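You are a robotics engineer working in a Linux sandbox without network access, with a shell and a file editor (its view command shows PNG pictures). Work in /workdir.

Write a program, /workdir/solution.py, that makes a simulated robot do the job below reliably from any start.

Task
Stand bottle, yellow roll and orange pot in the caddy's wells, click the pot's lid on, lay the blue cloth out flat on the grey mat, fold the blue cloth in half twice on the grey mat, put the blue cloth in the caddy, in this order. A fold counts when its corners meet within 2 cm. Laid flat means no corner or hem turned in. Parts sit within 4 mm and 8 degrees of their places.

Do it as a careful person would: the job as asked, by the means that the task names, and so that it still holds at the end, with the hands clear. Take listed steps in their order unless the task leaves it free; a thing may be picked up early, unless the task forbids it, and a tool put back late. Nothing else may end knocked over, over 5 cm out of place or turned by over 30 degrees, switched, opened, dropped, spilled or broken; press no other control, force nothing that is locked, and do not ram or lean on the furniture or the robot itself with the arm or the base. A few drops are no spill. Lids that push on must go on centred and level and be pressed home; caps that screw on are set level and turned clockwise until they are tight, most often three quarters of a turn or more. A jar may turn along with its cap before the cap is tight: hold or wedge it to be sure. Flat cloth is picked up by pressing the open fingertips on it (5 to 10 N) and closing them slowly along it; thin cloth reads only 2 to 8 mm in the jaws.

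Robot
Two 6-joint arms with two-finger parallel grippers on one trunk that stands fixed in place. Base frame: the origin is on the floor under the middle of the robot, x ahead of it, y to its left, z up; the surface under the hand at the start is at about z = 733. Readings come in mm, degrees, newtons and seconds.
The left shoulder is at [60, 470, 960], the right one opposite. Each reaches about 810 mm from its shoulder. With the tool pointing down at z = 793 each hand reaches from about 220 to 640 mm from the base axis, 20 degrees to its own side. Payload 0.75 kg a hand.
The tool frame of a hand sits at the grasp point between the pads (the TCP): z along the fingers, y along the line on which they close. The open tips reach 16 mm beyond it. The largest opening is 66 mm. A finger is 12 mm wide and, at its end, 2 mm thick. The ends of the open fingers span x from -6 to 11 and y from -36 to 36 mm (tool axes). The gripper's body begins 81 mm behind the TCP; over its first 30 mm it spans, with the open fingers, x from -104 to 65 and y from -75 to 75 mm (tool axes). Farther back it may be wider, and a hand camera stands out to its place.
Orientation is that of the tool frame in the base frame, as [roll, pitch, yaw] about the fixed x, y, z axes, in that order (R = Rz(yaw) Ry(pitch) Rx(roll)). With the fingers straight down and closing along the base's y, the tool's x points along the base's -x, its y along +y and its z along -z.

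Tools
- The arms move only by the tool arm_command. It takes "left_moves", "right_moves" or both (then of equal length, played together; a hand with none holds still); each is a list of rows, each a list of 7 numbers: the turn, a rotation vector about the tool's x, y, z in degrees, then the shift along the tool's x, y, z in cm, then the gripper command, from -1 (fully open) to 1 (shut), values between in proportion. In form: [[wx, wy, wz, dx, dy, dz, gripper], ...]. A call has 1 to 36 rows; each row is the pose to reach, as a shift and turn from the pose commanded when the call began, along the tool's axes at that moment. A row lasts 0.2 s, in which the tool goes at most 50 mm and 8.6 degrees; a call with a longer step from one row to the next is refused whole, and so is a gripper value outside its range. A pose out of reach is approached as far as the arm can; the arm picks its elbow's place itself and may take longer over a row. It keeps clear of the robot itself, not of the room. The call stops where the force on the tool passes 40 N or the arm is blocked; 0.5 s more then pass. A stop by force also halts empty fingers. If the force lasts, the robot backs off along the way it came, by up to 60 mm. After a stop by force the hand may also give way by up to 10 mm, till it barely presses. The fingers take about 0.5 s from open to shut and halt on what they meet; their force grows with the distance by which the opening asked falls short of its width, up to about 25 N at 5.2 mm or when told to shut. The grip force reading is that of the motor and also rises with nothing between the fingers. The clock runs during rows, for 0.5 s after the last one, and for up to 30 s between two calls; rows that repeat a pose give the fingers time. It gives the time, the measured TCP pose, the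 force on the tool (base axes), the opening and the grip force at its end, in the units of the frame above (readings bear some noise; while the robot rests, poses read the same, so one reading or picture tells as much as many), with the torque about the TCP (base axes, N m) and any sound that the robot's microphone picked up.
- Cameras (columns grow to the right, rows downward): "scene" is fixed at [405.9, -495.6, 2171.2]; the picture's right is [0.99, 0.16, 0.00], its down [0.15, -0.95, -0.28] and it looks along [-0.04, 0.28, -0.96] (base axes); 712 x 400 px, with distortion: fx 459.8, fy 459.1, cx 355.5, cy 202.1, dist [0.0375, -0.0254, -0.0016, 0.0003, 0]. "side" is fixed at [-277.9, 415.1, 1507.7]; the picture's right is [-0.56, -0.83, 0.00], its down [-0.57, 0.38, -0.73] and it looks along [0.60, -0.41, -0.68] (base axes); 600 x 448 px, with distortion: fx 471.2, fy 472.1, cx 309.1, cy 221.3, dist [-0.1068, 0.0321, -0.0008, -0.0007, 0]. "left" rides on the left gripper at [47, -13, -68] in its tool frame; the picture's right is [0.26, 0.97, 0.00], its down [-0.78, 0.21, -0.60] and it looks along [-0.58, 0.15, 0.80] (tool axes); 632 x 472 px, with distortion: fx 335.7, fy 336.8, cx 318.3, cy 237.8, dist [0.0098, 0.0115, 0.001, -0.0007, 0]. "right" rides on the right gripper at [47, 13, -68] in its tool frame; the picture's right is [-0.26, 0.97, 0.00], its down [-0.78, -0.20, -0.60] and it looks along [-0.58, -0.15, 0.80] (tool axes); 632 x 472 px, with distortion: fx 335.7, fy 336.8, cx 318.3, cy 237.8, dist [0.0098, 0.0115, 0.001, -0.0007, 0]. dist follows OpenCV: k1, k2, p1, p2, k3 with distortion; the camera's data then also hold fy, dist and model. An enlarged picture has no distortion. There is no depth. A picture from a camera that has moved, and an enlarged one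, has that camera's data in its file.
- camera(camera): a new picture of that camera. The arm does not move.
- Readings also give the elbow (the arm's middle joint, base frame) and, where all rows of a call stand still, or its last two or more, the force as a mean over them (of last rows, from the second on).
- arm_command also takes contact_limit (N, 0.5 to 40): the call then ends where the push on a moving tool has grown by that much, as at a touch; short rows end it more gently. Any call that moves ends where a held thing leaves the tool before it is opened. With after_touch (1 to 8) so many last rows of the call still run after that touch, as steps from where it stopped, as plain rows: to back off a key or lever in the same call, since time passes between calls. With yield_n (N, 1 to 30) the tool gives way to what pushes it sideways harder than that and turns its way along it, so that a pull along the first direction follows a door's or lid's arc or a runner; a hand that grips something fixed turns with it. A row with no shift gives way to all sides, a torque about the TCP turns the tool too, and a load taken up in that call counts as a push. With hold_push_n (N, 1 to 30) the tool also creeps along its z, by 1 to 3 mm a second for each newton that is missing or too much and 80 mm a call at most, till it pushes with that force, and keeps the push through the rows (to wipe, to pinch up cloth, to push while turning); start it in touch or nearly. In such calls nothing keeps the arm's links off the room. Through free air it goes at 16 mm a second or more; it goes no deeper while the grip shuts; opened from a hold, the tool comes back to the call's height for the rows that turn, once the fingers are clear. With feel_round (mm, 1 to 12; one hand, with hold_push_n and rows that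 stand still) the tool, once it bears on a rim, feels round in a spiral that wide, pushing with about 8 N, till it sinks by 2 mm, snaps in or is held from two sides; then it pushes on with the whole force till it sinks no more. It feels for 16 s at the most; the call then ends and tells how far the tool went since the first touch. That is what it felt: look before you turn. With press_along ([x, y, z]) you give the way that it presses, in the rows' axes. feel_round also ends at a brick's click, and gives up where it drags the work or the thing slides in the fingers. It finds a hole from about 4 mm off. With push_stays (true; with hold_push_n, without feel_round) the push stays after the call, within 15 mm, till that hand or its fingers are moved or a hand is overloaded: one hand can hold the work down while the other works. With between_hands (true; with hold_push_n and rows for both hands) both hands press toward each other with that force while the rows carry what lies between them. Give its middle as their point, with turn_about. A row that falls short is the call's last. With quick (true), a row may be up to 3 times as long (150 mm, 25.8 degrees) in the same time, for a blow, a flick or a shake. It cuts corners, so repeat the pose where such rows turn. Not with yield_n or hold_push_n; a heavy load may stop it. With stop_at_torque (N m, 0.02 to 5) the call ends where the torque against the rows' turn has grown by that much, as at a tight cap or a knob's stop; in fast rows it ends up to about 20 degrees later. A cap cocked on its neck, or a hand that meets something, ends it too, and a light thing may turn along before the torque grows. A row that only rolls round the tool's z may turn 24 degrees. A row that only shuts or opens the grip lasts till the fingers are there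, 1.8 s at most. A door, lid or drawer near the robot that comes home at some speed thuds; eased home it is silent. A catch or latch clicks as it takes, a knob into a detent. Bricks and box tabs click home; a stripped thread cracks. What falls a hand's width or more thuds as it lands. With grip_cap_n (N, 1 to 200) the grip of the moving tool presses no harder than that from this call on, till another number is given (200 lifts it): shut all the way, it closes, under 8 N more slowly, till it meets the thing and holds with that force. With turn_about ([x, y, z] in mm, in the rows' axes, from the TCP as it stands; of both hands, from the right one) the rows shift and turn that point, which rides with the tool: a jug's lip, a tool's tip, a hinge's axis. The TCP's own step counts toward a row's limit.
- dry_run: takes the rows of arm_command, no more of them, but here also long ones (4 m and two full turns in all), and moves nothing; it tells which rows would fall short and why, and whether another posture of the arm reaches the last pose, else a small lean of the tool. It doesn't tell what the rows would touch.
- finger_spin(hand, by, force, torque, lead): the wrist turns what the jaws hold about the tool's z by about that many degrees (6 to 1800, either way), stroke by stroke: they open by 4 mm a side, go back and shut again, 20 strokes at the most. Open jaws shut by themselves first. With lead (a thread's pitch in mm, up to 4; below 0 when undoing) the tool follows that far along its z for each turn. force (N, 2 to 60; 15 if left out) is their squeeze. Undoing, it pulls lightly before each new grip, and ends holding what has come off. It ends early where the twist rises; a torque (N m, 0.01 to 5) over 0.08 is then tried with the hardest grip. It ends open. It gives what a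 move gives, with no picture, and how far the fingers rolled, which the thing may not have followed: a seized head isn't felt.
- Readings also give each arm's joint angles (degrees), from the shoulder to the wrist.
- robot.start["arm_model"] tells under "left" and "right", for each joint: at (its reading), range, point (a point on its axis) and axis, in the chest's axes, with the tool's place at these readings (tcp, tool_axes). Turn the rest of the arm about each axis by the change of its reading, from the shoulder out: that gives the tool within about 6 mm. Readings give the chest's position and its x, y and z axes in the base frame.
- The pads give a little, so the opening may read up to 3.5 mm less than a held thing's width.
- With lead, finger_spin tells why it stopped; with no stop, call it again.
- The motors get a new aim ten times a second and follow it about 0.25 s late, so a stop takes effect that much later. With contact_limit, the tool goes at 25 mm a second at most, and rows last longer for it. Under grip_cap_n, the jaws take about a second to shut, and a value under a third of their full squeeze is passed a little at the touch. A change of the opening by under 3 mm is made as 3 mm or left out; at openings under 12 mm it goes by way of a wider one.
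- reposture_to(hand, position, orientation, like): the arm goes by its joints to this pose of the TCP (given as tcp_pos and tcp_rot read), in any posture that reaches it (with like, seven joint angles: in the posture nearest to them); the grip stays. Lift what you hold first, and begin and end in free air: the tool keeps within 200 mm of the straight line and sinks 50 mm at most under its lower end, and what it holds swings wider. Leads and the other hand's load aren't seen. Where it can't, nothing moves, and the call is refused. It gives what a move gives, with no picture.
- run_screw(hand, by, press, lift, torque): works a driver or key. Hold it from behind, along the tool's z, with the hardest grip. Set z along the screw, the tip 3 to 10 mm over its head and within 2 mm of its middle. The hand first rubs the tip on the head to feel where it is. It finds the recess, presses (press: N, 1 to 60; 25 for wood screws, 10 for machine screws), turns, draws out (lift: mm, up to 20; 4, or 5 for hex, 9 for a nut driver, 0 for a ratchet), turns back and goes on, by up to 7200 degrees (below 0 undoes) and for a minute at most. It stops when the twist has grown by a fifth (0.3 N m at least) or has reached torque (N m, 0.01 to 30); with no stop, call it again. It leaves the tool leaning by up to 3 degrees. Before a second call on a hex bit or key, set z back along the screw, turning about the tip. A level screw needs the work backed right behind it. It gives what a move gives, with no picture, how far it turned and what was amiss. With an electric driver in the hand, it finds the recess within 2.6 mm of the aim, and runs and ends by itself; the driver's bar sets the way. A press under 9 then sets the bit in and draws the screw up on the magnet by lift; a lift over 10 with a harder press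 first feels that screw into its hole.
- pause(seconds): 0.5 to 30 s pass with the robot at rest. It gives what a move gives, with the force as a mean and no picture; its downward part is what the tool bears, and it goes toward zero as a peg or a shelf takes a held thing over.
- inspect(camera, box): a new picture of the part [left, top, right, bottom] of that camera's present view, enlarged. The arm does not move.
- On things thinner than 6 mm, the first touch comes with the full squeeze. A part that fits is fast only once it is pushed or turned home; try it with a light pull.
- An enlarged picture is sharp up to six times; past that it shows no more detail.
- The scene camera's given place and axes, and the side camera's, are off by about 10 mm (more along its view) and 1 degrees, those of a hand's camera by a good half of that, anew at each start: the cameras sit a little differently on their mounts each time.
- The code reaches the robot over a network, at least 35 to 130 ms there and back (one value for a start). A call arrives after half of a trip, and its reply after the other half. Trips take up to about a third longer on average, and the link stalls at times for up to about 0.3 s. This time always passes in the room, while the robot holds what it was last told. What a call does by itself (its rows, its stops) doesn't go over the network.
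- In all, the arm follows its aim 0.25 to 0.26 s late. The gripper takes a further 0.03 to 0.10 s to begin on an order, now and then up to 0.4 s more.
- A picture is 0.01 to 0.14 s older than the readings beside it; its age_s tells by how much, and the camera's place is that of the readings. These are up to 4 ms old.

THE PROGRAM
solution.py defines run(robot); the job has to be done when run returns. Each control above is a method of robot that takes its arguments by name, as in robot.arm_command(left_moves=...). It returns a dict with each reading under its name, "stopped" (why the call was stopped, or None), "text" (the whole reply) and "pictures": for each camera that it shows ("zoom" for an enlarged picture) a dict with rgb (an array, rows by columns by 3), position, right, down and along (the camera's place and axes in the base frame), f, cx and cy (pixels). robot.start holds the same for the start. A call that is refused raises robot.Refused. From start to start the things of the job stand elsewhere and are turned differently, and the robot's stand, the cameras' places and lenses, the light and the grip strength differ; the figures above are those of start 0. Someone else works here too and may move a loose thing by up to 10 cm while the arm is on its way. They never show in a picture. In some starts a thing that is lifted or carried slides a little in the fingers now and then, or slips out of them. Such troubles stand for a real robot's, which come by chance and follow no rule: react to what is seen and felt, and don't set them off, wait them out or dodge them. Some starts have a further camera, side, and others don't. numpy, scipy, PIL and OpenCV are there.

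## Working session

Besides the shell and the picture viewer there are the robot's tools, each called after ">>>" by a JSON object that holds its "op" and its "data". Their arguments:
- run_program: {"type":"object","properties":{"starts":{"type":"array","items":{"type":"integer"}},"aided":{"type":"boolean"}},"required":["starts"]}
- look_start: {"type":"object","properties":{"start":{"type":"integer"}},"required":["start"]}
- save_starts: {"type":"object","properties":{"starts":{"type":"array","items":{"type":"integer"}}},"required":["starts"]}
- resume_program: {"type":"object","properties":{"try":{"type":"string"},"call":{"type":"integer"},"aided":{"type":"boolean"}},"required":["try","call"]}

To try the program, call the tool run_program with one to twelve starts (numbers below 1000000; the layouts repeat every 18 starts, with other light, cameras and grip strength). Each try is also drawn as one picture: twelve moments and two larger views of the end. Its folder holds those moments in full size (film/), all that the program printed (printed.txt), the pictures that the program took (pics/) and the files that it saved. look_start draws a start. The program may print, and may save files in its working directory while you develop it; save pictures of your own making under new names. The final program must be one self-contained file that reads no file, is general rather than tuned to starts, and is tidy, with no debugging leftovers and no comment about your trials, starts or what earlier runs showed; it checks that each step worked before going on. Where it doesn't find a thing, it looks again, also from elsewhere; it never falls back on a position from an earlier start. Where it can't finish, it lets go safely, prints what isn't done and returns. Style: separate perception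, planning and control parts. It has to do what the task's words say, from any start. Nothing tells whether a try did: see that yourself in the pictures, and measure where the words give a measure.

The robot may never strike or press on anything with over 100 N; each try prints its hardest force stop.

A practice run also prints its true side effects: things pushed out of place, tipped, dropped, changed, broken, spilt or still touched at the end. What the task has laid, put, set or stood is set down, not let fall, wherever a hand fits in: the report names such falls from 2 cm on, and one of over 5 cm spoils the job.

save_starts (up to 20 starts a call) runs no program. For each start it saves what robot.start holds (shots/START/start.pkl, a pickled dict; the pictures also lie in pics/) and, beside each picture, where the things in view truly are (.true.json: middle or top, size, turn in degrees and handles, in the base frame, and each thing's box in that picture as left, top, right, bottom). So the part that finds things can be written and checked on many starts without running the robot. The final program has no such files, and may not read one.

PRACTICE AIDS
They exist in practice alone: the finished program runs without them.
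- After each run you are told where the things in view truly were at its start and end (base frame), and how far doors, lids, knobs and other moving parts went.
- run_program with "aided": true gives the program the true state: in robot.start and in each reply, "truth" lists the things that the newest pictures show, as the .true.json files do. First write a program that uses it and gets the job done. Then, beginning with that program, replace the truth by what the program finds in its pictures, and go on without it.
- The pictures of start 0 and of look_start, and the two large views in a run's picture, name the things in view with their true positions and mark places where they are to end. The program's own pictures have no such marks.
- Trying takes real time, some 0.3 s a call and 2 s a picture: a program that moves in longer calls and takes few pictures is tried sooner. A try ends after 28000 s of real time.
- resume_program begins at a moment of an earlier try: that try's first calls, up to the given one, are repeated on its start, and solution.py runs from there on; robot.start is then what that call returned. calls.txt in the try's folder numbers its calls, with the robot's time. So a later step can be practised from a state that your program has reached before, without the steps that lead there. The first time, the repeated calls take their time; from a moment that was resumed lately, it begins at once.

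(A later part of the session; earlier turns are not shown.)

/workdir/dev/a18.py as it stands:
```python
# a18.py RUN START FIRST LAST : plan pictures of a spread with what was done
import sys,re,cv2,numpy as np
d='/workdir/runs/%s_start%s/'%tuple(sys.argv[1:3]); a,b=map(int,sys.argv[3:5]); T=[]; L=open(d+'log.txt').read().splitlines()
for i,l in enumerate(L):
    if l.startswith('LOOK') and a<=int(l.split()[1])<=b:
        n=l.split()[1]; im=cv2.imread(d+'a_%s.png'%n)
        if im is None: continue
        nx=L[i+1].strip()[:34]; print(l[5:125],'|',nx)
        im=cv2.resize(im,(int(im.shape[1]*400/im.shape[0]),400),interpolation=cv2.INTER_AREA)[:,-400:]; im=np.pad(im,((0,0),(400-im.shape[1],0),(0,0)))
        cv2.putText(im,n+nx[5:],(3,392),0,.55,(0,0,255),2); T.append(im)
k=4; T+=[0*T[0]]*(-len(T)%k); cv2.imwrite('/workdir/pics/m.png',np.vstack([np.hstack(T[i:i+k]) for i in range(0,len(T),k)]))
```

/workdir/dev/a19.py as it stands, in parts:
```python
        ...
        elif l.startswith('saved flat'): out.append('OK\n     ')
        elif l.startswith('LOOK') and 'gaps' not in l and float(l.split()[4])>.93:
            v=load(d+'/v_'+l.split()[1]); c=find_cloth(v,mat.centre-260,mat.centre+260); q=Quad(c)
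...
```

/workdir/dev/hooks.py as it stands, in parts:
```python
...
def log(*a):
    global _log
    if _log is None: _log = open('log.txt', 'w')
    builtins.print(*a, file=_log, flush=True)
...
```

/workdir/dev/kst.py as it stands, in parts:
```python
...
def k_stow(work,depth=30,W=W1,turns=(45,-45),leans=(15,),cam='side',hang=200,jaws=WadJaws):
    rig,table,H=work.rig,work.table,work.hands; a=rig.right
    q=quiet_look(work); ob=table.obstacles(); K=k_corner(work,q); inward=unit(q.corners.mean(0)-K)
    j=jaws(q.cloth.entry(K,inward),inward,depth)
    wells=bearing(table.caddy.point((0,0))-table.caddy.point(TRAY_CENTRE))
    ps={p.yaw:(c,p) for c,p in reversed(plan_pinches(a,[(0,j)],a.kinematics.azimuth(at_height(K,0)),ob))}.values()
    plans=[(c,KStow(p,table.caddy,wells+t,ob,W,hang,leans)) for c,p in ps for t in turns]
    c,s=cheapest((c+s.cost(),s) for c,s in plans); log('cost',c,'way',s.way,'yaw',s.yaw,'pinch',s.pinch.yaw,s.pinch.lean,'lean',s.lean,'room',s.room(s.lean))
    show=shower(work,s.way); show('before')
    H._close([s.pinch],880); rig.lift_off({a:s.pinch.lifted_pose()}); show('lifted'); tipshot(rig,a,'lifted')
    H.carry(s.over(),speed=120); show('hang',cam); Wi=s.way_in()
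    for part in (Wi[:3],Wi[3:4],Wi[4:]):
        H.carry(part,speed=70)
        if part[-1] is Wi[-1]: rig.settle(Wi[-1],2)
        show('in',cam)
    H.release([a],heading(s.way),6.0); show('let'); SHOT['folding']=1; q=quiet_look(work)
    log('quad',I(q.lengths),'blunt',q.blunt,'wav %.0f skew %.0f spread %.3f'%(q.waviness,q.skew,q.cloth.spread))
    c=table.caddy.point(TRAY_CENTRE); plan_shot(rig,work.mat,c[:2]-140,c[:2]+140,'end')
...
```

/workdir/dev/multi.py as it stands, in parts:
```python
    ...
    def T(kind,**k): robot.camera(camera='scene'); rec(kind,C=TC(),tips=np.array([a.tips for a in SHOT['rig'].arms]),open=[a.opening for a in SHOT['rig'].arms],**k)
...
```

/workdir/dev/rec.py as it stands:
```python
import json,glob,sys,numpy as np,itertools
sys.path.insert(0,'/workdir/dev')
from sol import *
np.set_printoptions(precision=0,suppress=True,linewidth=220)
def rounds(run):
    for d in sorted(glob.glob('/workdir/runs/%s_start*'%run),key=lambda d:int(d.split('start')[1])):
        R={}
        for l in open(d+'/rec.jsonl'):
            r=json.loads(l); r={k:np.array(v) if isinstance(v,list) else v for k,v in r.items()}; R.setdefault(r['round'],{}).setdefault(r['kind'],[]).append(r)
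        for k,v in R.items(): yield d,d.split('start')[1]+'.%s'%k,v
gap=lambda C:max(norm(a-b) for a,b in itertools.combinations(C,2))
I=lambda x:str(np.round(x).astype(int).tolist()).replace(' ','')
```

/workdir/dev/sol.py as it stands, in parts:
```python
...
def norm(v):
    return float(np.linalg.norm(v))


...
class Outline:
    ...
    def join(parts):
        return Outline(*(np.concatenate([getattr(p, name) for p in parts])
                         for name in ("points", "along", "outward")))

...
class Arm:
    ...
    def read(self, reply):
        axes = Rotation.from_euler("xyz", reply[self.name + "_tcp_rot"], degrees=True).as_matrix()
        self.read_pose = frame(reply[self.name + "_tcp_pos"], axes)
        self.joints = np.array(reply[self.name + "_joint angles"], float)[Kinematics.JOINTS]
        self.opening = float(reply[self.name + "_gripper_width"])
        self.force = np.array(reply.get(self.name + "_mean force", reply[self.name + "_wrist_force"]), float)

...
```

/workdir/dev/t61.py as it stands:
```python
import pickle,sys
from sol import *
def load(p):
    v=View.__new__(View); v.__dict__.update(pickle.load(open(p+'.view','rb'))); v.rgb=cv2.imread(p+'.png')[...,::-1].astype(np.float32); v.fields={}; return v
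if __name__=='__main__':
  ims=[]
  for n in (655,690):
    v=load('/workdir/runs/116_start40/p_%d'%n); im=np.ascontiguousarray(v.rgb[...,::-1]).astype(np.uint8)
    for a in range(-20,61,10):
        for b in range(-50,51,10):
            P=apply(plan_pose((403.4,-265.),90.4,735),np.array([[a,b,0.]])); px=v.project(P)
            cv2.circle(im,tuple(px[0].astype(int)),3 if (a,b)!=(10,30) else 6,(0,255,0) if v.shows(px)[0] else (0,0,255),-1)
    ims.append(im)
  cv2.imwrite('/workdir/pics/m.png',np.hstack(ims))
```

```bash
cd /workdir/dev; cat > a27.py <<'E'
from rec import *
import re
# fold 2: per try drags; offsets (ahead,left) of all four corners from the lowest one
for run in sys.argv[1:]:
  for d,n,R in rounds(run):
    if 'fold2' in R:
        h=[r for r in R['held'] if r['layers']==2][-1]; dr=[r for r in R['drawn'] if r['layers']==2][-1]
        L=open(d+'/log.txt').read().splitlines(); fo=[np.array(eval(l.split(None,2)[2].split(']]')[0]+']]')) for l in L if '._follow' in l and dr['n']<int(l.split()[1])<=h['n']]
        F=R['flat'][-1]['C'][:,:2]; F=F-F.mean(0); fr,nr,nl,fl=[np.argmax(F@w) for w in ((1,-1),(-1,-1),(-1,1),(1,1))]
        C=R['fold2'][-1]['C'][:,:2]; T=R['turned'][-1]['C'][:,:2]
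        print('%-6s gap %3.0f vis %3.0f 2nd %-9s 3rd %-9s top %-9s strip far %-9s near %-9s'%(n,gap(R['fold2'][-1]['C']),R['fold2'][-1].get('vis',0),I(C[nr]-C[fr]),I(C[nl]-C[fr]),I(C[fl]-C[fr]),I(T[nr]-T[fr]),I(T[nl]-T[fl])),' '.join('%s%s%s'%(I(a[:,0]),I(a[0,1]),I(b[:,0])) for a,b in zip(fo[::2],fo[1::2])))
E
python3 a27.py 124 126
```

```text
90.0   gap  17 vis   0 2nd [8,-15]   3rd [2,-15]   top [-4,-10]  strip far [3,-15]   near [11,-5]   [0,2]0[0,4]
90.1   gap  27 vis   0 2nd [-4,16]   3rd [0,-8]    top [-13,-9]  strip far [-3,15]   near [6,4]     [6,8]0[1,2]
91.0   gap  15 vis   0 2nd [2,-15]   3rd [4,-14]   top [-9,-9]   strip far [1,-17]   near [3,-11]   [-3,-2]0[0,0]
91.1   gap  14 vis   0 2nd [6,-5]    3rd [0,-6]    top [-8,-2]   strip far [6,-5]    near [3,-6]    [-2,-2]0[0,4]
93.0   gap  12 vis   0 2nd [3,-6]    3rd [2,-5]    top [-7,-6]   strip far [3,-5]    near [5,3]     [-2,-1]0[0,1]
95.1   gap  15 vis   0 2nd [0,-5]    3rd [3,-8]    top [-8,-8]   strip far [0,-5]    near [5,-3]    [-2,-2]0[0,0]
95.2   gap  16 vis   0 2nd [8,-8]    3rd [13,-5]   top [8,-8]    strip far [3,-12]   near [9,2]     [-2,0]-7[1,-1] [0,2]0[5,11] [-1,2]0[3,10] [0,4]4[4,9]
96.0   gap  23 vis   0 2nd [3,-8]    3rd [23,-1]   top [13,4]    strip far [0,-10]   near [7,4]     [-2,-1]0[4,18] [-2,2]0[-2,2]
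96.1   gap  32 vis   0 2nd [8,-9]    3rd [9,8]     top [7,-11]   strip far [4,-13]   near [7,4]     [0,4]0[0,10] [-1,4]0[5,16] [0,3]8[2,16] [4,6]6[3,18]
97.1   gap  17 vis   0 2nd [6,-6]    3rd [-1,0]    top [-9,1]    strip far [6,-6]    near [8,-1]    [-2,4]5[2,6]
98.0   gap  24 vis   0 2nd [6,-5]    3rd [11,-12]  top [-7,0]    strip far [0,-3]    near [5,-9]    [1,1]0[6,15] [1,2]0[12,10] [0,-2]0[12,10] [2,-2]0[9,10]
98.1   gap  23 vis   0 2nd [5,-7]    3rd [8,-17]   top [-14,-13] strip far [5,-6]    near [0,-2]    [2,-1]0[11,4] [0,3]0[10,6] [0,3]0[10,6] [0,8]0[8,6]
98.2   gap  17 vis   0 2nd [7,-11]   3rd [6,-7]    top [-9,-5]   strip far [7,-12]   near [2,-3]    [2,0]0[2,5]
99.0   gap  15 vis   0 2nd [3,-7]    3rd [1,-3]    top [-6,3]    strip far [3,-8]    near [0,-1]    [-3,0]0[2,4]
99.1   gap  28 vis   0 2nd [9,-12]   3rd [26,-10]  top [7,-11]   strip far [7,-12]   near [3,-1]    [-1,-1]0[0,0]
99.2   gap 158 vis   0 2nd [7,-3]    3rd [-115,-104] top [-8,3]    strip far [7,-3]    near [4,-7]    [-8,7]-6[2,3] [0,0]-2[3,3]
101.0  gap  10 vis   0 2nd [1,-3]    3rd [2,-10]   top [-4,-4]   strip far [0,-3]    near [2,-1]    [-2,0]0[-2,4]
101.1  gap  16 vis   0 2nd [6,-12]   3rd [7,-9]    top [-1,-13]  strip far [5,-11]   near [7,-3]    [0,-1]0[4,0]
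101.2  gap  21 vis   0 2nd [6,-9]    3rd [9,0]     top [-1,9]    strip far [7,-6]    near [2,-8]    [0,-2]0[0,-5]
104.0  gap  18 vis   0 2nd [4,-11]   3rd [4,-7]    top [-10,0]   strip far [4,-12]   near [2,-7]    [0,-2]2[4,2]
105.0  gap  62 vis   0 2nd [2,-5]    3rd [14,-4]   top [-46,0]   strip far [0,-4]    near [2,3]     [-1,1]0[8,5] [2,0]0[4,8] [0,1]4[15,8] [4,-1]0[4,6]
105.1  gap  17 vis   0 2nd [1,-9]    3rd [0,-4]    top [-9,4]    strip far [2,-9]    near [-3,-6]   [-2,2]0[-2,1]
109.0  gap  13 vis  14 2nd [-1,-3]   3rd [4,2]     top [-8,6]    strip far [-3,-4]   near [3,3]     [-2,-2]0[2,0]
112.1  gap  13 vis  12 2nd [9,2]     3rd [8,4]     top [0,-6]    strip far [10,-1]   near [10,12]   [-2,0]0[8,9] [0,1]3[-4,12]
112.2  gap  25 vis  21 2nd [4,1]     3rd [14,-7]   top [10,-22]  strip far [4,0]     near [10,13]   [-2,3]0[-4,12]
112.3  gap 159 vis   9 2nd [4,0]     3rd [-86,-130] top [-5,1]    strip far [3,2]     near [14,7]    [-4,2]0[-2,4]
114.0  gap  26 vis  44 2nd [1,1]     3rd [8,-3]    top [-12,-19] strip far [-1,-3]   near [1,1]     [-2,-2]0[6,0]
114.1  gap  43 vis  37 2nd [-4,26]   3rd [17,39]   top [18,5]    strip far [-12,13]  near [8,24]    [-2,1]0[0,4]
115.1  gap  16 vis  17 2nd [8,-2]    3rd [-3,6]    top [-5,-2]   strip far [8,-3]    near [9,17]    [-2,0]8[4,4] [2,0]-1[2,2]
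115.2  gap  17 vis  18 2nd [10,-5]   3rd [15,2]    top [-1,5]    strip far [9,-4]    near [11,-1]   [-1,1]-1[0,6]
116.0  gap  20 vis  20 2nd [5,10]    3rd [12,13]   top [8,-7]    strip far [4,10]    near [8,13]    [-4,0]0[0,2]
118.1  gap  16 vis  12 2nd [6,-6]    3rd [5,0]     top [-7,2]    strip far [6,-6]    near [0,0]     [-1,-2]2[0,6]
120.0  gap  18 vis  13 2nd [11,-3]   3rd [14,-5]   top [10,-14]  strip far [15,-1]   near [10,5]    [-1,-2]1[1,-2]
120.1  gap  23 vis  18 2nd [4,-2]    3rd [1,1]     top [-15,5]   strip far [4,-1]    near [8,0]     [0,-3]3[6,2] [2,0]-4[8,6] [2,1]-4[6,4] [2,2]-3[7,5]
121.0  gap  13 vis  13 2nd [7,-10]   3rd [5,-8]    top [2,-7]    strip far [9,-12]   near [1,-3]    [-2,-1]-10[0,1] [3,2]-1[0,0]
121.1  gap  16 vis  18 2nd [2,-4]    3rd [8,-7]    top [-4,-3]   strip far [1,-5]    near [4,4]     [-1,-2]0[1,1]
123.0  gap  23 vis  23 2nd [5,-3]    3rd [12,-1]   top [-10,5]   strip far [3,-1]    near [10,-5]   [2,-2]2[12,-6]
123.1  gap  17 vis  16 2nd [3,-5]    3rd [3,1]     top [-12,3]   strip far [0,-7]    near [4,1]     [0,0]2[2,0]
124.0  gap  22 vis  51 2nd [3,-6]    3rd [12,-4]   top [-7,-3]   strip far [3,-7]    near [3,6]     [-2,-3]4[9,3] [0,-2]2[12,4] [0,-1]2[11,4] [0,-2]0[9,4]
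125.0  gap  12 vis  10 2nd [4,-2]    3rd [7,-2]    top [-4,-6]   strip far [5,-1]    near [8,5]     [-4,4]0[8,0] [0,0]0[10,2] [-2,4]0[10,4] [-1,2]-3[-1,6]
125.1  gap  19 vis  12 2nd [-15,-10] 3rd [-4,4]    top [-10,8]   strip far [-16,-11] near [-4,-1]   [-2,-2]0[0,2]
```

```bash
cd /workdir/dev; sed -i "s/and 'gaps' not in l and float/and 'gaps' not in l and 'spread' in l and float/" a19.py; python3 a19.py 126
```

```text
109 S-[7,-13]r-2:L284b0=13b1=7w7 C:L284b0=13b1=7w7 C:b0=23b1=6 S+[1,-20]r3:b1=18 C:L285b1=8 C:L281b1=8w6 S+[8,13]r-4:L284b0=7b2=8 C:L284b0=6b2=8 OK
     
110 S-[12,-5]r-3: OK
      S+!![1,-3]r2: OK
      S+[22,-4]r-1:L276b1=12b2=7b3=14w9 C:L284b1=11b2=7b3=14w8 C:L284b1=11b2=7b3=11w8 S+[5,3]r-3:b2=12 C: OK
     
112 S+[5,-20]r5:L280 S-[10,2]r1: OK
      S+[14,-5]r6:L269k5w9 C:L277 S-[9,-7]r-1:L285 OK
      S-[8,9]r1:L285 OK
     
114 S+[8,-2]r-1:b0=17b3=13w7 C:b3=13 C:L280w7 S-[9,-5]r-1:L284 OK
      S+[2,-1]r3:L273b0=10w7 C:L282b0=9b1=7w9 S+[7,-12]r6:b0=11b1=10b2=8w7 C:b0=9b1=10b2=8 C:b0=10b1=11b2=7 S+[4,-1]r3:L282 OK
     
115 S+[0,5]r-4:L283b3=7 C:L285 OK
      S+[1,-11]r1: OK
      S-[7,6]r-1:L282b1=11b3=7 C:L280b3=8 C:L279 S-[1,4]r-0:L284 OK
     
116 S+[15,18]r-2:L281k5b0=17w6 C:L283k5b0=9 C:L283b0=9 S-[5,-15]r-5:L286 OK
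      S+[4,-6]r2: OK
      S+[3,1]r1:L285b2=6 OK
     
118 S-[2,-9]r-4:b0=22 C:b0=14 C:b0=13 S+[14,-20]r6:b1=24 S+[0,-2]r1:b0=13 C:b0=12 S+[10,-23]r4:L284b1=12 C:L279b1=11 S+[6,4]r2:b0=14 C:b0=13 S+[13,-18]r6:L279b1=17w7 S+[0,6]r0:b0=13 C:b0=12 S-[10,-4]r0:L286b2=16 C:L284b2=10 S+[4,-1]r-2:b3=14 C:b3=13 S+[12,14]r-1:b2=20 C:L284b2=14 C:L284b2=11 S+[-1,-11]r3:L278b3=17 C:L279b3=15 S+[14,23]r-5:L285b2=16 C:L280b2=12M4 S+x[17,26]r-8:L286b2=12M6 S+x[13,22]r-10:L280b2=12M5 C:L279b2=12M4 S+[-1,5]r-1:L286b3=15 C:L286b3=14 S+[28,20]r-0:L281b2=8 C:L274b2=10M4 S+[7,7]r-2:b3=13 C:b3=14 S+[15,7]r-0:b1=8b2=14w7 C:L282b1=7b2=8w7 OK
     
120 S+[22,-35]r3:L283b1=47w28 C:L283b1=31w19 C:L283b1=33w20 S+[3,1]r-2:b0=12b1=9b2=9w6 C:b0=12b1=9b2=9 C:L281b0=12b1=9 S+[0,1]r-1:L284b1=12 S+[6,12]r-4:b0=13b2=10w7 C:b0=12b2=10w7 C:L285b0=12w7 S+[7,-13]r2:L283 OK
      S+[2,2]r-0:b3=10 C: OK
     
121 S-[-6,15]r1:L273b3=11w6 C:L273w6 C:L266 S-[4,-3]r-3:L281w7 C:L278w6 S+[7,11]r-5:L284 OK
      S-[6,-4]r-3:b2=9 C: OK
     
123 S+[-2,-2]r-1:b1=11b3=7 C:b3=7 C: OK
      S+[-1,33]r-3:b0=9b2=8M1 C:b2=8M1 C:M1 S-[6,-8]r-3: OK
     
124 S+[-1,3]r-3:b2=11 C: OK
     
125 S-[10,3]r-2: OK
      S+[15,-18]r6:b1=11b3=11 C:b1=11b3=12 S+[0,14]r-1:L284b0=10b2=8w7 C:L284b2=8w7 C:L279w6 S+x[-3,5]r-1:L275k5b0=9 S+[7,-20]r5:L286b1=12 S+x[-6,-24]r1:L284b1=8b3=9w8 C:L284b1=7b3=11w8 S+[4,3]r-1:b0=9b2=9w7 C:b2=9w7 C:L285w6 OK
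     
```

```bash
cd /workdir; grep -n "^LOOK" runs/126_start118/log.txt | sed -n 13,50p | cut -c1-130; python3 dev/a18.py 126 118 590 800 >/dev/null
```

```text
36:LOOK 565 0.37 spread 0.35 diam 306
39:LOOK 583 0.46 spread 0.45 diam 365
42:LOOK 601 0.8 spread 0.79 diam 378 len [166. 307. 296. 291.] skew 24 blunt [16.9  7.2  9.2  2. ] wav 10.4 c [12. 13.]
45:LOOK 616 0.98 spread 0.99 diam 410 len [291. 294. 294. 295.] skew 1 blunt [22.5  2.2  3.4  4.5] wav 5.6 c [14. -5.]
47:LOOK 627 0.99 spread 1.00 diam 410 len [295. 294. 294. 294.] skew 0 blunt [14.2  2.2  3.3  3.9] wav 3.0 c [ -5. -20.]
49:LOOK 641 0.98 spread 0.99 diam 410 len [291. 293. 295. 291.] skew 1 blunt [13.3  2.2  3.1  4.2] wav 2.7 c [ -5. -20.]
52:LOOK 658 0.99 spread 0.99 diam 409 len [287. 284. 295. 294.] skew 3 blunt [ 3.  15.2  2.4  2.2] wav 5.7 c [ 24. -14.]
55:LOOK 673 0.99 spread 0.99 diam 412 len [291. 292. 291. 293.] skew 2 blunt [13.2  3.9  3.8  2.8] wav 3.5 c [12.  3.]
57:LOOK 683 0.99 spread 0.99 diam 412 len [292. 292. 292. 294.] skew 2 blunt [12.4  3.5  4.   2.8] wav 1.8 c [12.  2.]
61:LOOK 703 0.97 spread 0.98 diam 408 len [285. 284. 292. 296.] skew 3 blunt [ 2.9 12.3  2.   4.1] wav 4.0 c [ 21. -19.]
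63:LOOK 715 0.98 spread 0.98 diam 408 len [293. 279. 291. 297.] skew 3 blunt [ 2.9 11.   2.2  4.1] wav 4.8 c [ 24. -17.]
66:LOOK 733 0.99 spread 1.00 diam 410 len [295. 294. 290. 289.] skew 2 blunt [12.9  4.7  3.2  1.4] wav 3.2 c [18.  9.]
68:LOOK 743 0.98 spread 0.99 diam 410 len [292. 295. 290. 286.] skew 2 blunt [12.1  5.1  3.4  1.6] wav 4.4 c [18. 10.]
71:LOOK 760 0.98 spread 0.98 diam 408 len [294. 279. 294. 298.] skew 3 blunt [ 4.5 15.8  2.4  4.4] wav 6.8 c [ 24. -14.]
74:LOOK 774 0.99 spread 0.98 diam 410 len [293. 289. 289. 289.] skew 1 blunt [13.   4.2  4.3  0.7] wav 3.4 c [12. 10.]
76:LOOK 784 0.99 spread 0.98 diam 409 len [292. 289. 289. 290.] skew 1 blunt [11.8  4.3  4.5  0.7] wav 3.2 c [12. 10.]
79:LOOK 802 0.52 spread 0.50 diam 371
82:LOOK 818 0.92 spread 0.91 diam 383 len [257. 278. 300. 294.] skew 11 blunt [ 3.1 16.4 27.7  1.3] wav 10.0 c [71. 22.]
85:LOOK 831 0.92 spread 0.91 diam 383 len [255. 284. 300. 295.] skew 10 blunt [ 3.8 20.5 28.5  2.8] wav 18.0 c [74. 20.]
88:LOOK 847 0.98 spread 0.99 diam 407 len [286. 290. 289. 294.] skew 1 blunt [ 3.7  1.3 18.   1.9] wav 5.7 c [22.  1.]
90:LOOK 860 0.99 spread 0.99 diam 406 len [284. 284. 290. 295.] skew 2 blunt [3.  0.7 9.9 2.1] wav 5.4 c [25. -0.]
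93:LOOK 878 0.98 spread 1.00 diam 406 len [293. 290. 293. 295.] skew 1 blunt [ 1.4  4.3  4.  13.7] wav 4.0 c [16.  3.]
95:LOOK 891 0.98 spread 1.00 diam 406 len [294. 290. 292. 294.] skew 1 blunt [ 1.7  4.6  3.1 12.8] wav 4.9 c [16.  3.]
99:LOOK 908 0.98 spread 0.99 diam 407 len [294. 290. 289. 296.] skew 2 blunt [ 3.5  0.  21.2  3.4] wav 3.5 c [24. 18.]
101:LOOK 919 0.98 spread 0.99 diam 406 len [294. 285. 292. 296.] skew 2 blunt [ 3.7  1.7 13.5  3.1] wav 4.3 c [27. 16.]
103:LOOK 933 0.98 spread 0.99 diam 406 len [293. 284. 292. 296.] skew 2 blunt [ 3.4  0.5 11.5  3.6] wav 3.0 c [29. 15.]
106:LOOK 950 0.97 spread 0.97 diam 405 len [279. 286. 291. 295.] skew 3 blunt [ 0.3  3.1  3.9 16.7] wav 3.6 c [12. -8.]
108:LOOK 960 0.97 spread 0.97 diam 405 len [279. 286. 292. 295.] skew 3 blunt [ 0.3  3.2  3.9 15.1] wav 3.8 c [11. -8.]
112:LOOK 980 0.98 spread 0.99 diam 404 len [288. 285. 292. 291.] skew 1 blunt [-0.2  1.6 16.4  4.1] wav 4.3 c [27. 27.]
114:LOOK 990 0.98 spread 0.98 diam 403 len [288. 280. 294. 291.] skew 2 blunt [-0.7  1.5 12.1  4.1] wav 5.5 c [30. 26.]
118:LOOK 1007 0.98 spread 0.98 diam 402 len [294. 289. 286. 292.] skew 2 blunt [ 3.3  2.  12.2  4.8] wav 4.0 c [29. 30.]
123:LOOK 1022 0.96 spread 0.96 diam 399 len [280. 289. 283. 293.] skew 1 blunt [ 3.2  1.7 11.8  6.1] wav 3.7 c [26. 26.]
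125:LOOK 1034 0.96 spread 0.96 diam 399 len [280. 289. 283. 289.] skew 1 blunt [ 2.8  1.8 11.5  2.6] wav 3.8 c [25. 25.]
128:LOOK 1050 0.99 spread 0.99 diam 407 len [288. 285. 293. 294.] skew 1 blunt [ 1.3  0.3  3.4 15.6] wav 3.5 c [12.  9.]
130:LOOK 1060 0.99 spread 0.99 diam 407 len [288. 286. 292. 292.] skew 1 blunt [ 1.   0.3  3.5 13.5] wav 3.7 c [12.  9.]
134:LOOK 1076 0.95 spread 0.96 diam 401 len [285. 284. 281. 295.] skew 3 blunt [0.5 3.6 8.2 4.6] wav 5.0 c [40. 24.]
136:LOOK 1088 0.96 spread 0.96 diam 399 len [283. 274. 289. 295.] skew 3 blunt [ 0.9  3.  10.2  3.8] wav 5.5 c [43. 21.]
139:LOOK 1103 0.98 spread 0.99 diam 405 len [290. 292. 292. 289.] skew 1 blunt [ 1.7  4.1  2.6 13.3] wav 2.9 c [20. 11.]
```

View /workdir/pics/m.png

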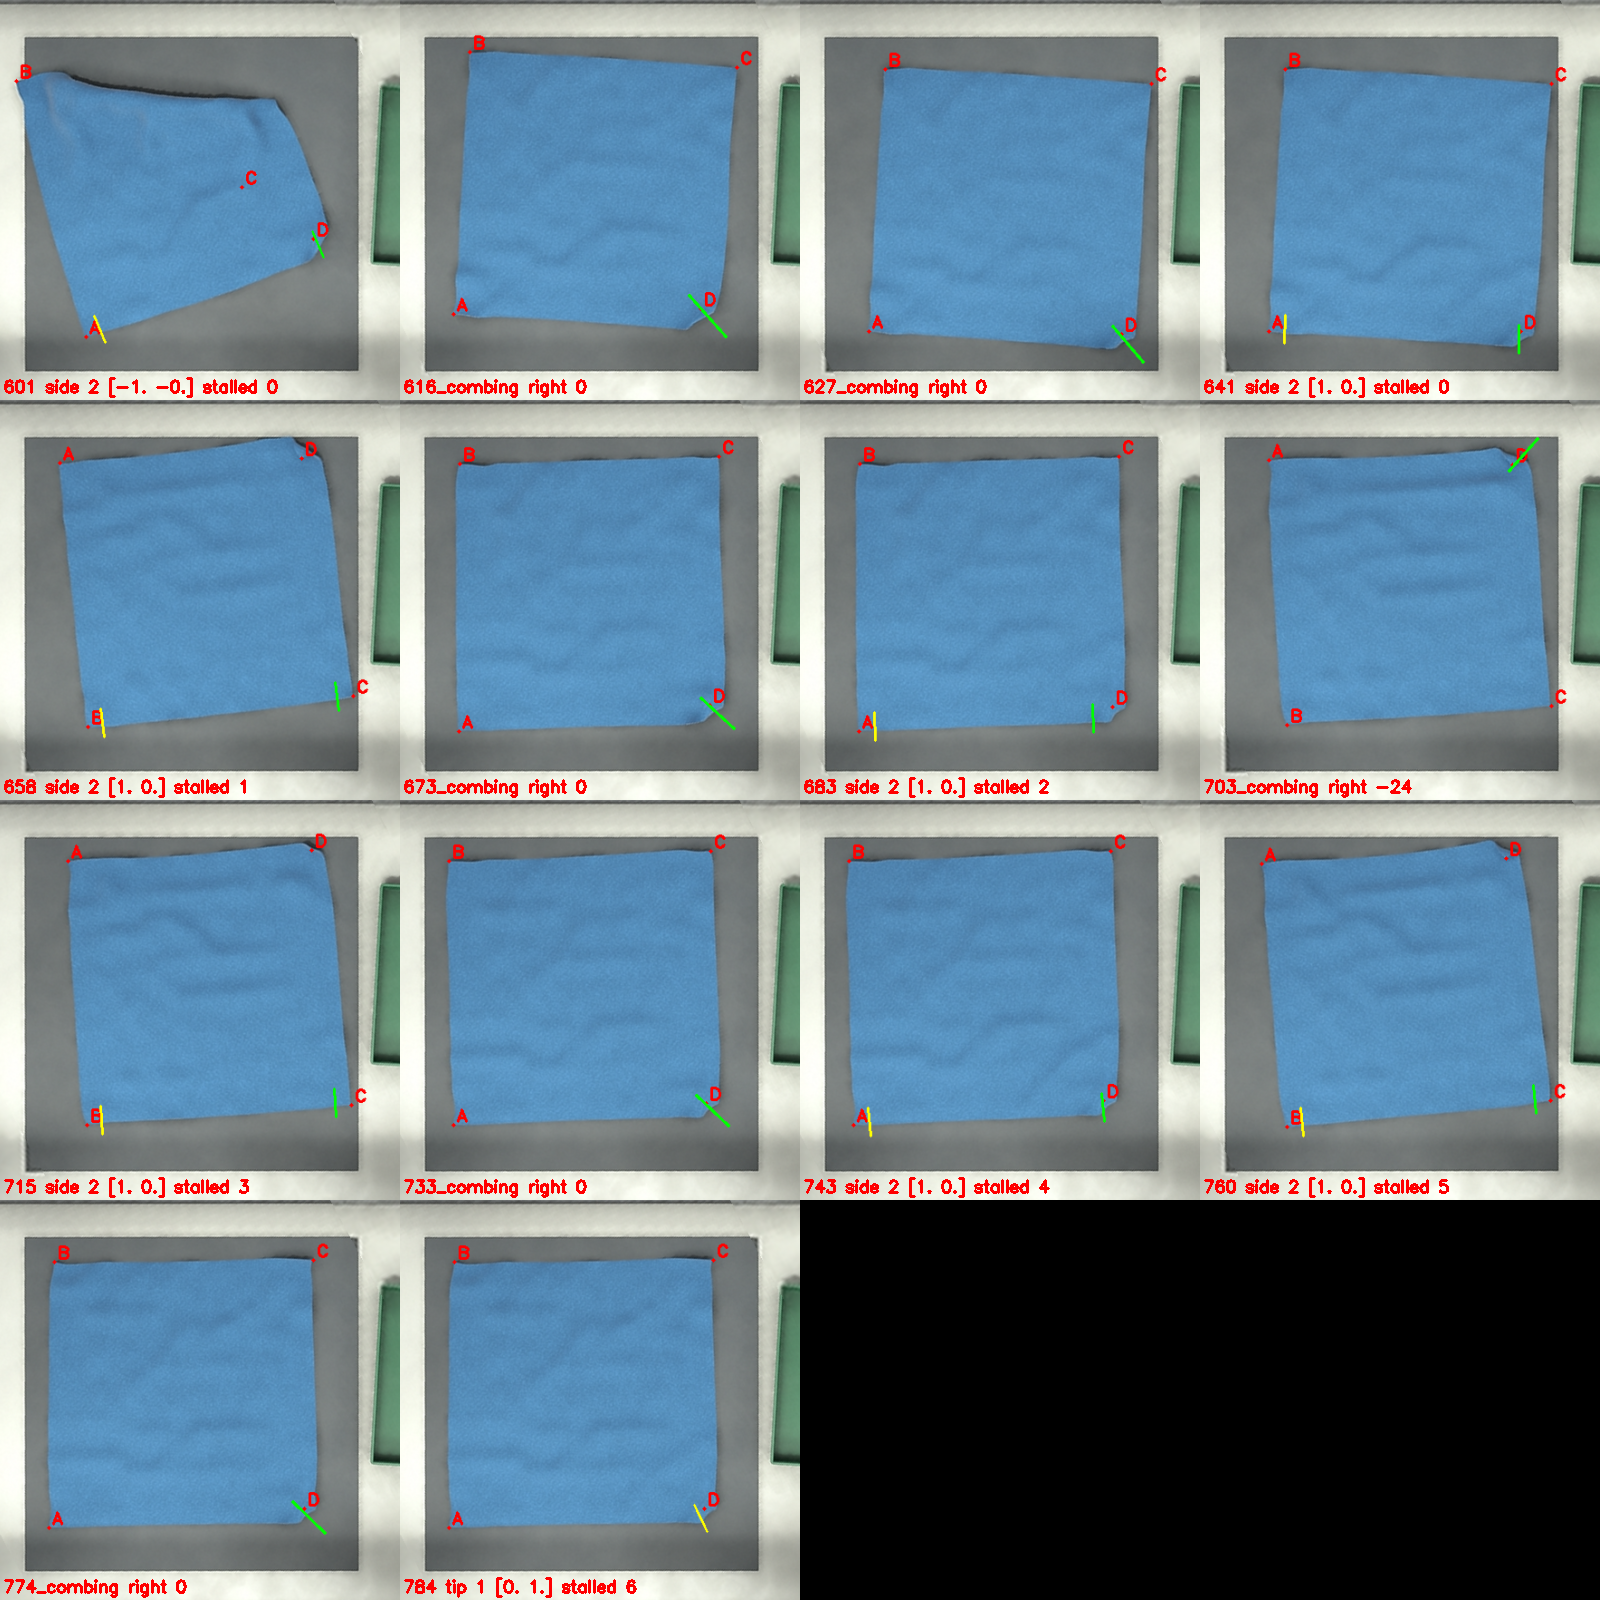

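```bash
cd /workdir/dev; cat > a28.py <<'E'
from rec import *
from t61 import load
T=[]
for run in sys.argv[1:]:
  for d,n,R in rounds(run):
    for k in ('fold2','stowed','moved'):
      for r in R.get(k,[]):
        if k=='fold2' and gap(r['C'])>20: continue
        q=r['quad']; L=np.array([norm(q[i]-q[i-1]) for i in range(4)])
        print(n,k,'gap %.0f vis %.0f'%(gap(r['C']),r.get('vis',0)),'exc',I(L-148.5),'blunt',I(r['blunt']),'wav %.0f'%r['wav'],r.get('ok',''))
        if k=='stowed' and run=='126':
            im=cv2.imread(d+'/v_%s.png'%r['view']); im=cv2.resize(im,(400,400),interpolation=cv2.INTER_AREA); cv2.putText(im,n,(5,390),0,.7,(0,0,255),2); T.append(im)
k=5; T+=[0*T[0]]*(-len(T)%k); cv2.imwrite('/workdir/pics/m.png',np.vstack([np.hstack(T[i:i+k]) for i in range(0,len(T),k)]))
E
python3 a28.py 124 126; grep -h overhang ../runs/126*/log.txt
```

```text
90.0 fold2 gap 17 vis 0 exc [1,-2,-2,0] blunt [1,1,2,2] wav 2 
90.0 stowed gap 21 vis 0 exc [10,-2,1,-5] blunt [4,2,5,6] wav 7 True
90.1 stowed gap 31 vis 0 exc [21,0,-3,2] blunt [2,5,5,22] wav 9 False
91.0 fold2 gap 15 vis 0 exc [3,-5,1,2] blunt [4,9,6,0] wav 4 
91.0 stowed gap 19 vis 0 exc [-3,-3,4,4] blunt [11,2,4,1] wav 6 True
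91.1 fold2 gap 14 vis 0 exc [1,1,1,0] blunt [2,2,5,0] wav 2 
91.1 stowed gap 22 vis 0 exc [0,5,2,1] blunt [6,2,5,2] wav 3 True
93.0 fold2 gap 12 vis 0 exc [2,-2,-3,4] blunt [2,1,4,2] wav 2 
93.0 stowed gap 11 vis 0 exc [0,2,5,4] blunt [5,5,4,2] wav 2 True
95.1 fold2 gap 15 vis 0 exc [0,-2,0,1] blunt [1,2,4,1] wav 2 
95.1 stowed gap 17 vis 0 exc [-4,-5,11,0] blunt [7,12,6,0] wav 5 True
95.2 fold2 gap 16 vis 0 exc [0,1,0,3] blunt [2,9,4,0] wav 3 
95.2 stowed gap 21 vis 0 exc [-3,-8,3,7] blunt [3,3,13,1] wav 7 True
96.0 stowed gap 23 vis 0 exc [3,-8,7,3] blunt [5,1,7,1] wav 5 True
96.1 stowed gap 41 vis 0 exc [-3,14,-12,25] blunt [2,0,7,1] wav 7 True
97.1 fold2 gap 17 vis 0 exc [1,1,0,6] blunt [1,2,8,2] wav 2 
97.1 stowed gap 18 vis 0 exc [-3,-4,0,5] blunt [3,2,7,1] wav 3 True
98.0 stowed gap 21 vis 0 exc [-3,7,-3,-7] blunt [12,1,13,10] wav 5 True
98.1 stowed gap 20 vis 0 exc [-6,-2,-7,-3] blunt [2,5,17,8] wav 8 True
98.2 fold2 gap 17 vis 0 exc [1,-1,3,4] blunt [1,5,6,1] wav 3 
98.2 stowed gap 14 vis 0 exc [6,6,-8,-8] blunt [8,10,15,7] wav 7 True
99.0 fold2 gap 15 vis 0 exc [-1,-1,3,1] blunt [0,3,8,1] wav 2 
99.0 stowed gap 20 vis 0 exc [-4,7,-10,-1] blunt [2,11,0,6] wav 5 True
99.1 stowed gap 22 vis 0 exc [-12,2,13,-5] blunt [6,8,2,12] wav 7 True
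101.0 fold2 gap 10 vis 0 exc [4,0,-2,1] blunt [1,3,4,1] wav 2 
101.0 stowed gap 13 vis 0 exc [0,-1,-16,-9] blunt [-2,7,-2,5] wav 9 True
101.1 fold2 gap 16 vis 0 exc [3,-1,0,6] blunt [3,2,9,1] wav 3 
101.1 stowed gap 13 vis 0 exc [3,3,1,-7] blunt [2,9,1,5] wav 3 True
101.2 stowed gap 20 vis 0 exc [5,0,3,-3] blunt [1,14,5,10] wav 8 True
104.0 fold2 gap 18 vis 0 exc [3,-1,0,2] blunt [1,2,4,2] wav 1 
104.0 stowed gap 18 vis 0 exc [5,2,7,2] blunt [4,7,4,1] wav 2 True
105.1 fold2 gap 17 vis 0 exc [1,-4,4,-2] blunt [2,3,6,1] wav 3 
105.1 stowed gap 22 vis 0 exc [-4,-5,9,-3] blunt [4,5,12,0] wav 5 True
109.0 fold2 gap 13 vis 14 exc [0,-1,6,3] blunt [3,4,5,0] wav 2 True
109.0 stowed gap 10 vis 10 exc [-2,-15,0,4] blunt [5,4,4,0] wav 5 False
109.0 moved gap 12 vis 12 exc [0,-1,6,3] blunt [2,5,5,2] wav 2 True
112.1 fold2 gap 13 vis 12 exc [0,-1,0,-1] blunt [1,4,1,3] wav 1 True
112.1 stowed gap 14 vis 12 exc [-5,-4,0,0] blunt [5,4,2,6] wav 4 True
112.3 stowed gap 156 vis 11 exc [3,-1,11,-1] blunt [6,3,6,3] wav 3 True
115.1 fold2 gap 16 vis 17 exc [7,1,-11,-3] blunt [6,1,4,3] wav 6 False
115.2 fold2 gap 17 vis 18 exc [3,-1,6,2] blunt [2,11,5,1] wav 2 False
118.1 fold2 gap 16 vis 12 exc [2,-3,-1,3] blunt [3,2,3,1] wav 4 True
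118.1 stowed gap 15 vis 14 exc [6,-2,-1,-1] blunt [3,5,5,6] wav 2 True
120.0 fold2 gap 18 vis 13 exc [4,-4,0,1] blunt [3,1,8,3] wav 4 True
120.0 stowed gap 15 vis 21 exc [-1,0,-5,5] blunt [3,5,2,10] wav 3 False
121.0 fold2 gap 13 vis 13 exc [-2,-2,1,2] blunt [2,3,8,1] wav 1 True
121.0 stowed gap 20 vis 29 exc [-4,0,-7,12] blunt [3,4,3,12] wav 5 False
121.1 fold2 gap 16 vis 18 exc [3,1,0,10] blunt [2,6,10,1] wav 8 False
123.1 fold2 gap 17 vis 16 exc [-1,-2,2,3] blunt [1,2,2,0] wav 2 True
123.1 stowed gap 14 vis 14 exc [-9,-3,2,0] blunt [14,4,3,1] wav 6 True
123.1 moved gap 17 vis 16 exc [0,-2,2,3] blunt [1,2,2,0] wav 1 True
123.1 moved gap 16 vis 15 exc [-2,-2,-1,3] blunt [4,2,2,0] wav 2 True
125.0 fold2 gap 12 vis 10 exc [1,-10,-1,2] blunt [3,0,2,2] wav 3 True
125.0 stowed gap 10 vis 7 exc [5,-4,-9,-5] blunt [5,3,0,3] wav 7 True
125.1 fold2 gap 19 vis 12 exc [-1,0,8,-3] blunt [3,5,4,0] wav 3 True
125.1 stowed gap 17 vis 4 exc [1,-5,-6,-1] blunt [2,0,1,2] wav 4 True
     .overhang 6
     .overhang 2
     .overhang 2
     .overhang -1
     .overhang -2
     .overhang 12
     .overhang -17
     .overhang 1
     .overhang -5
```

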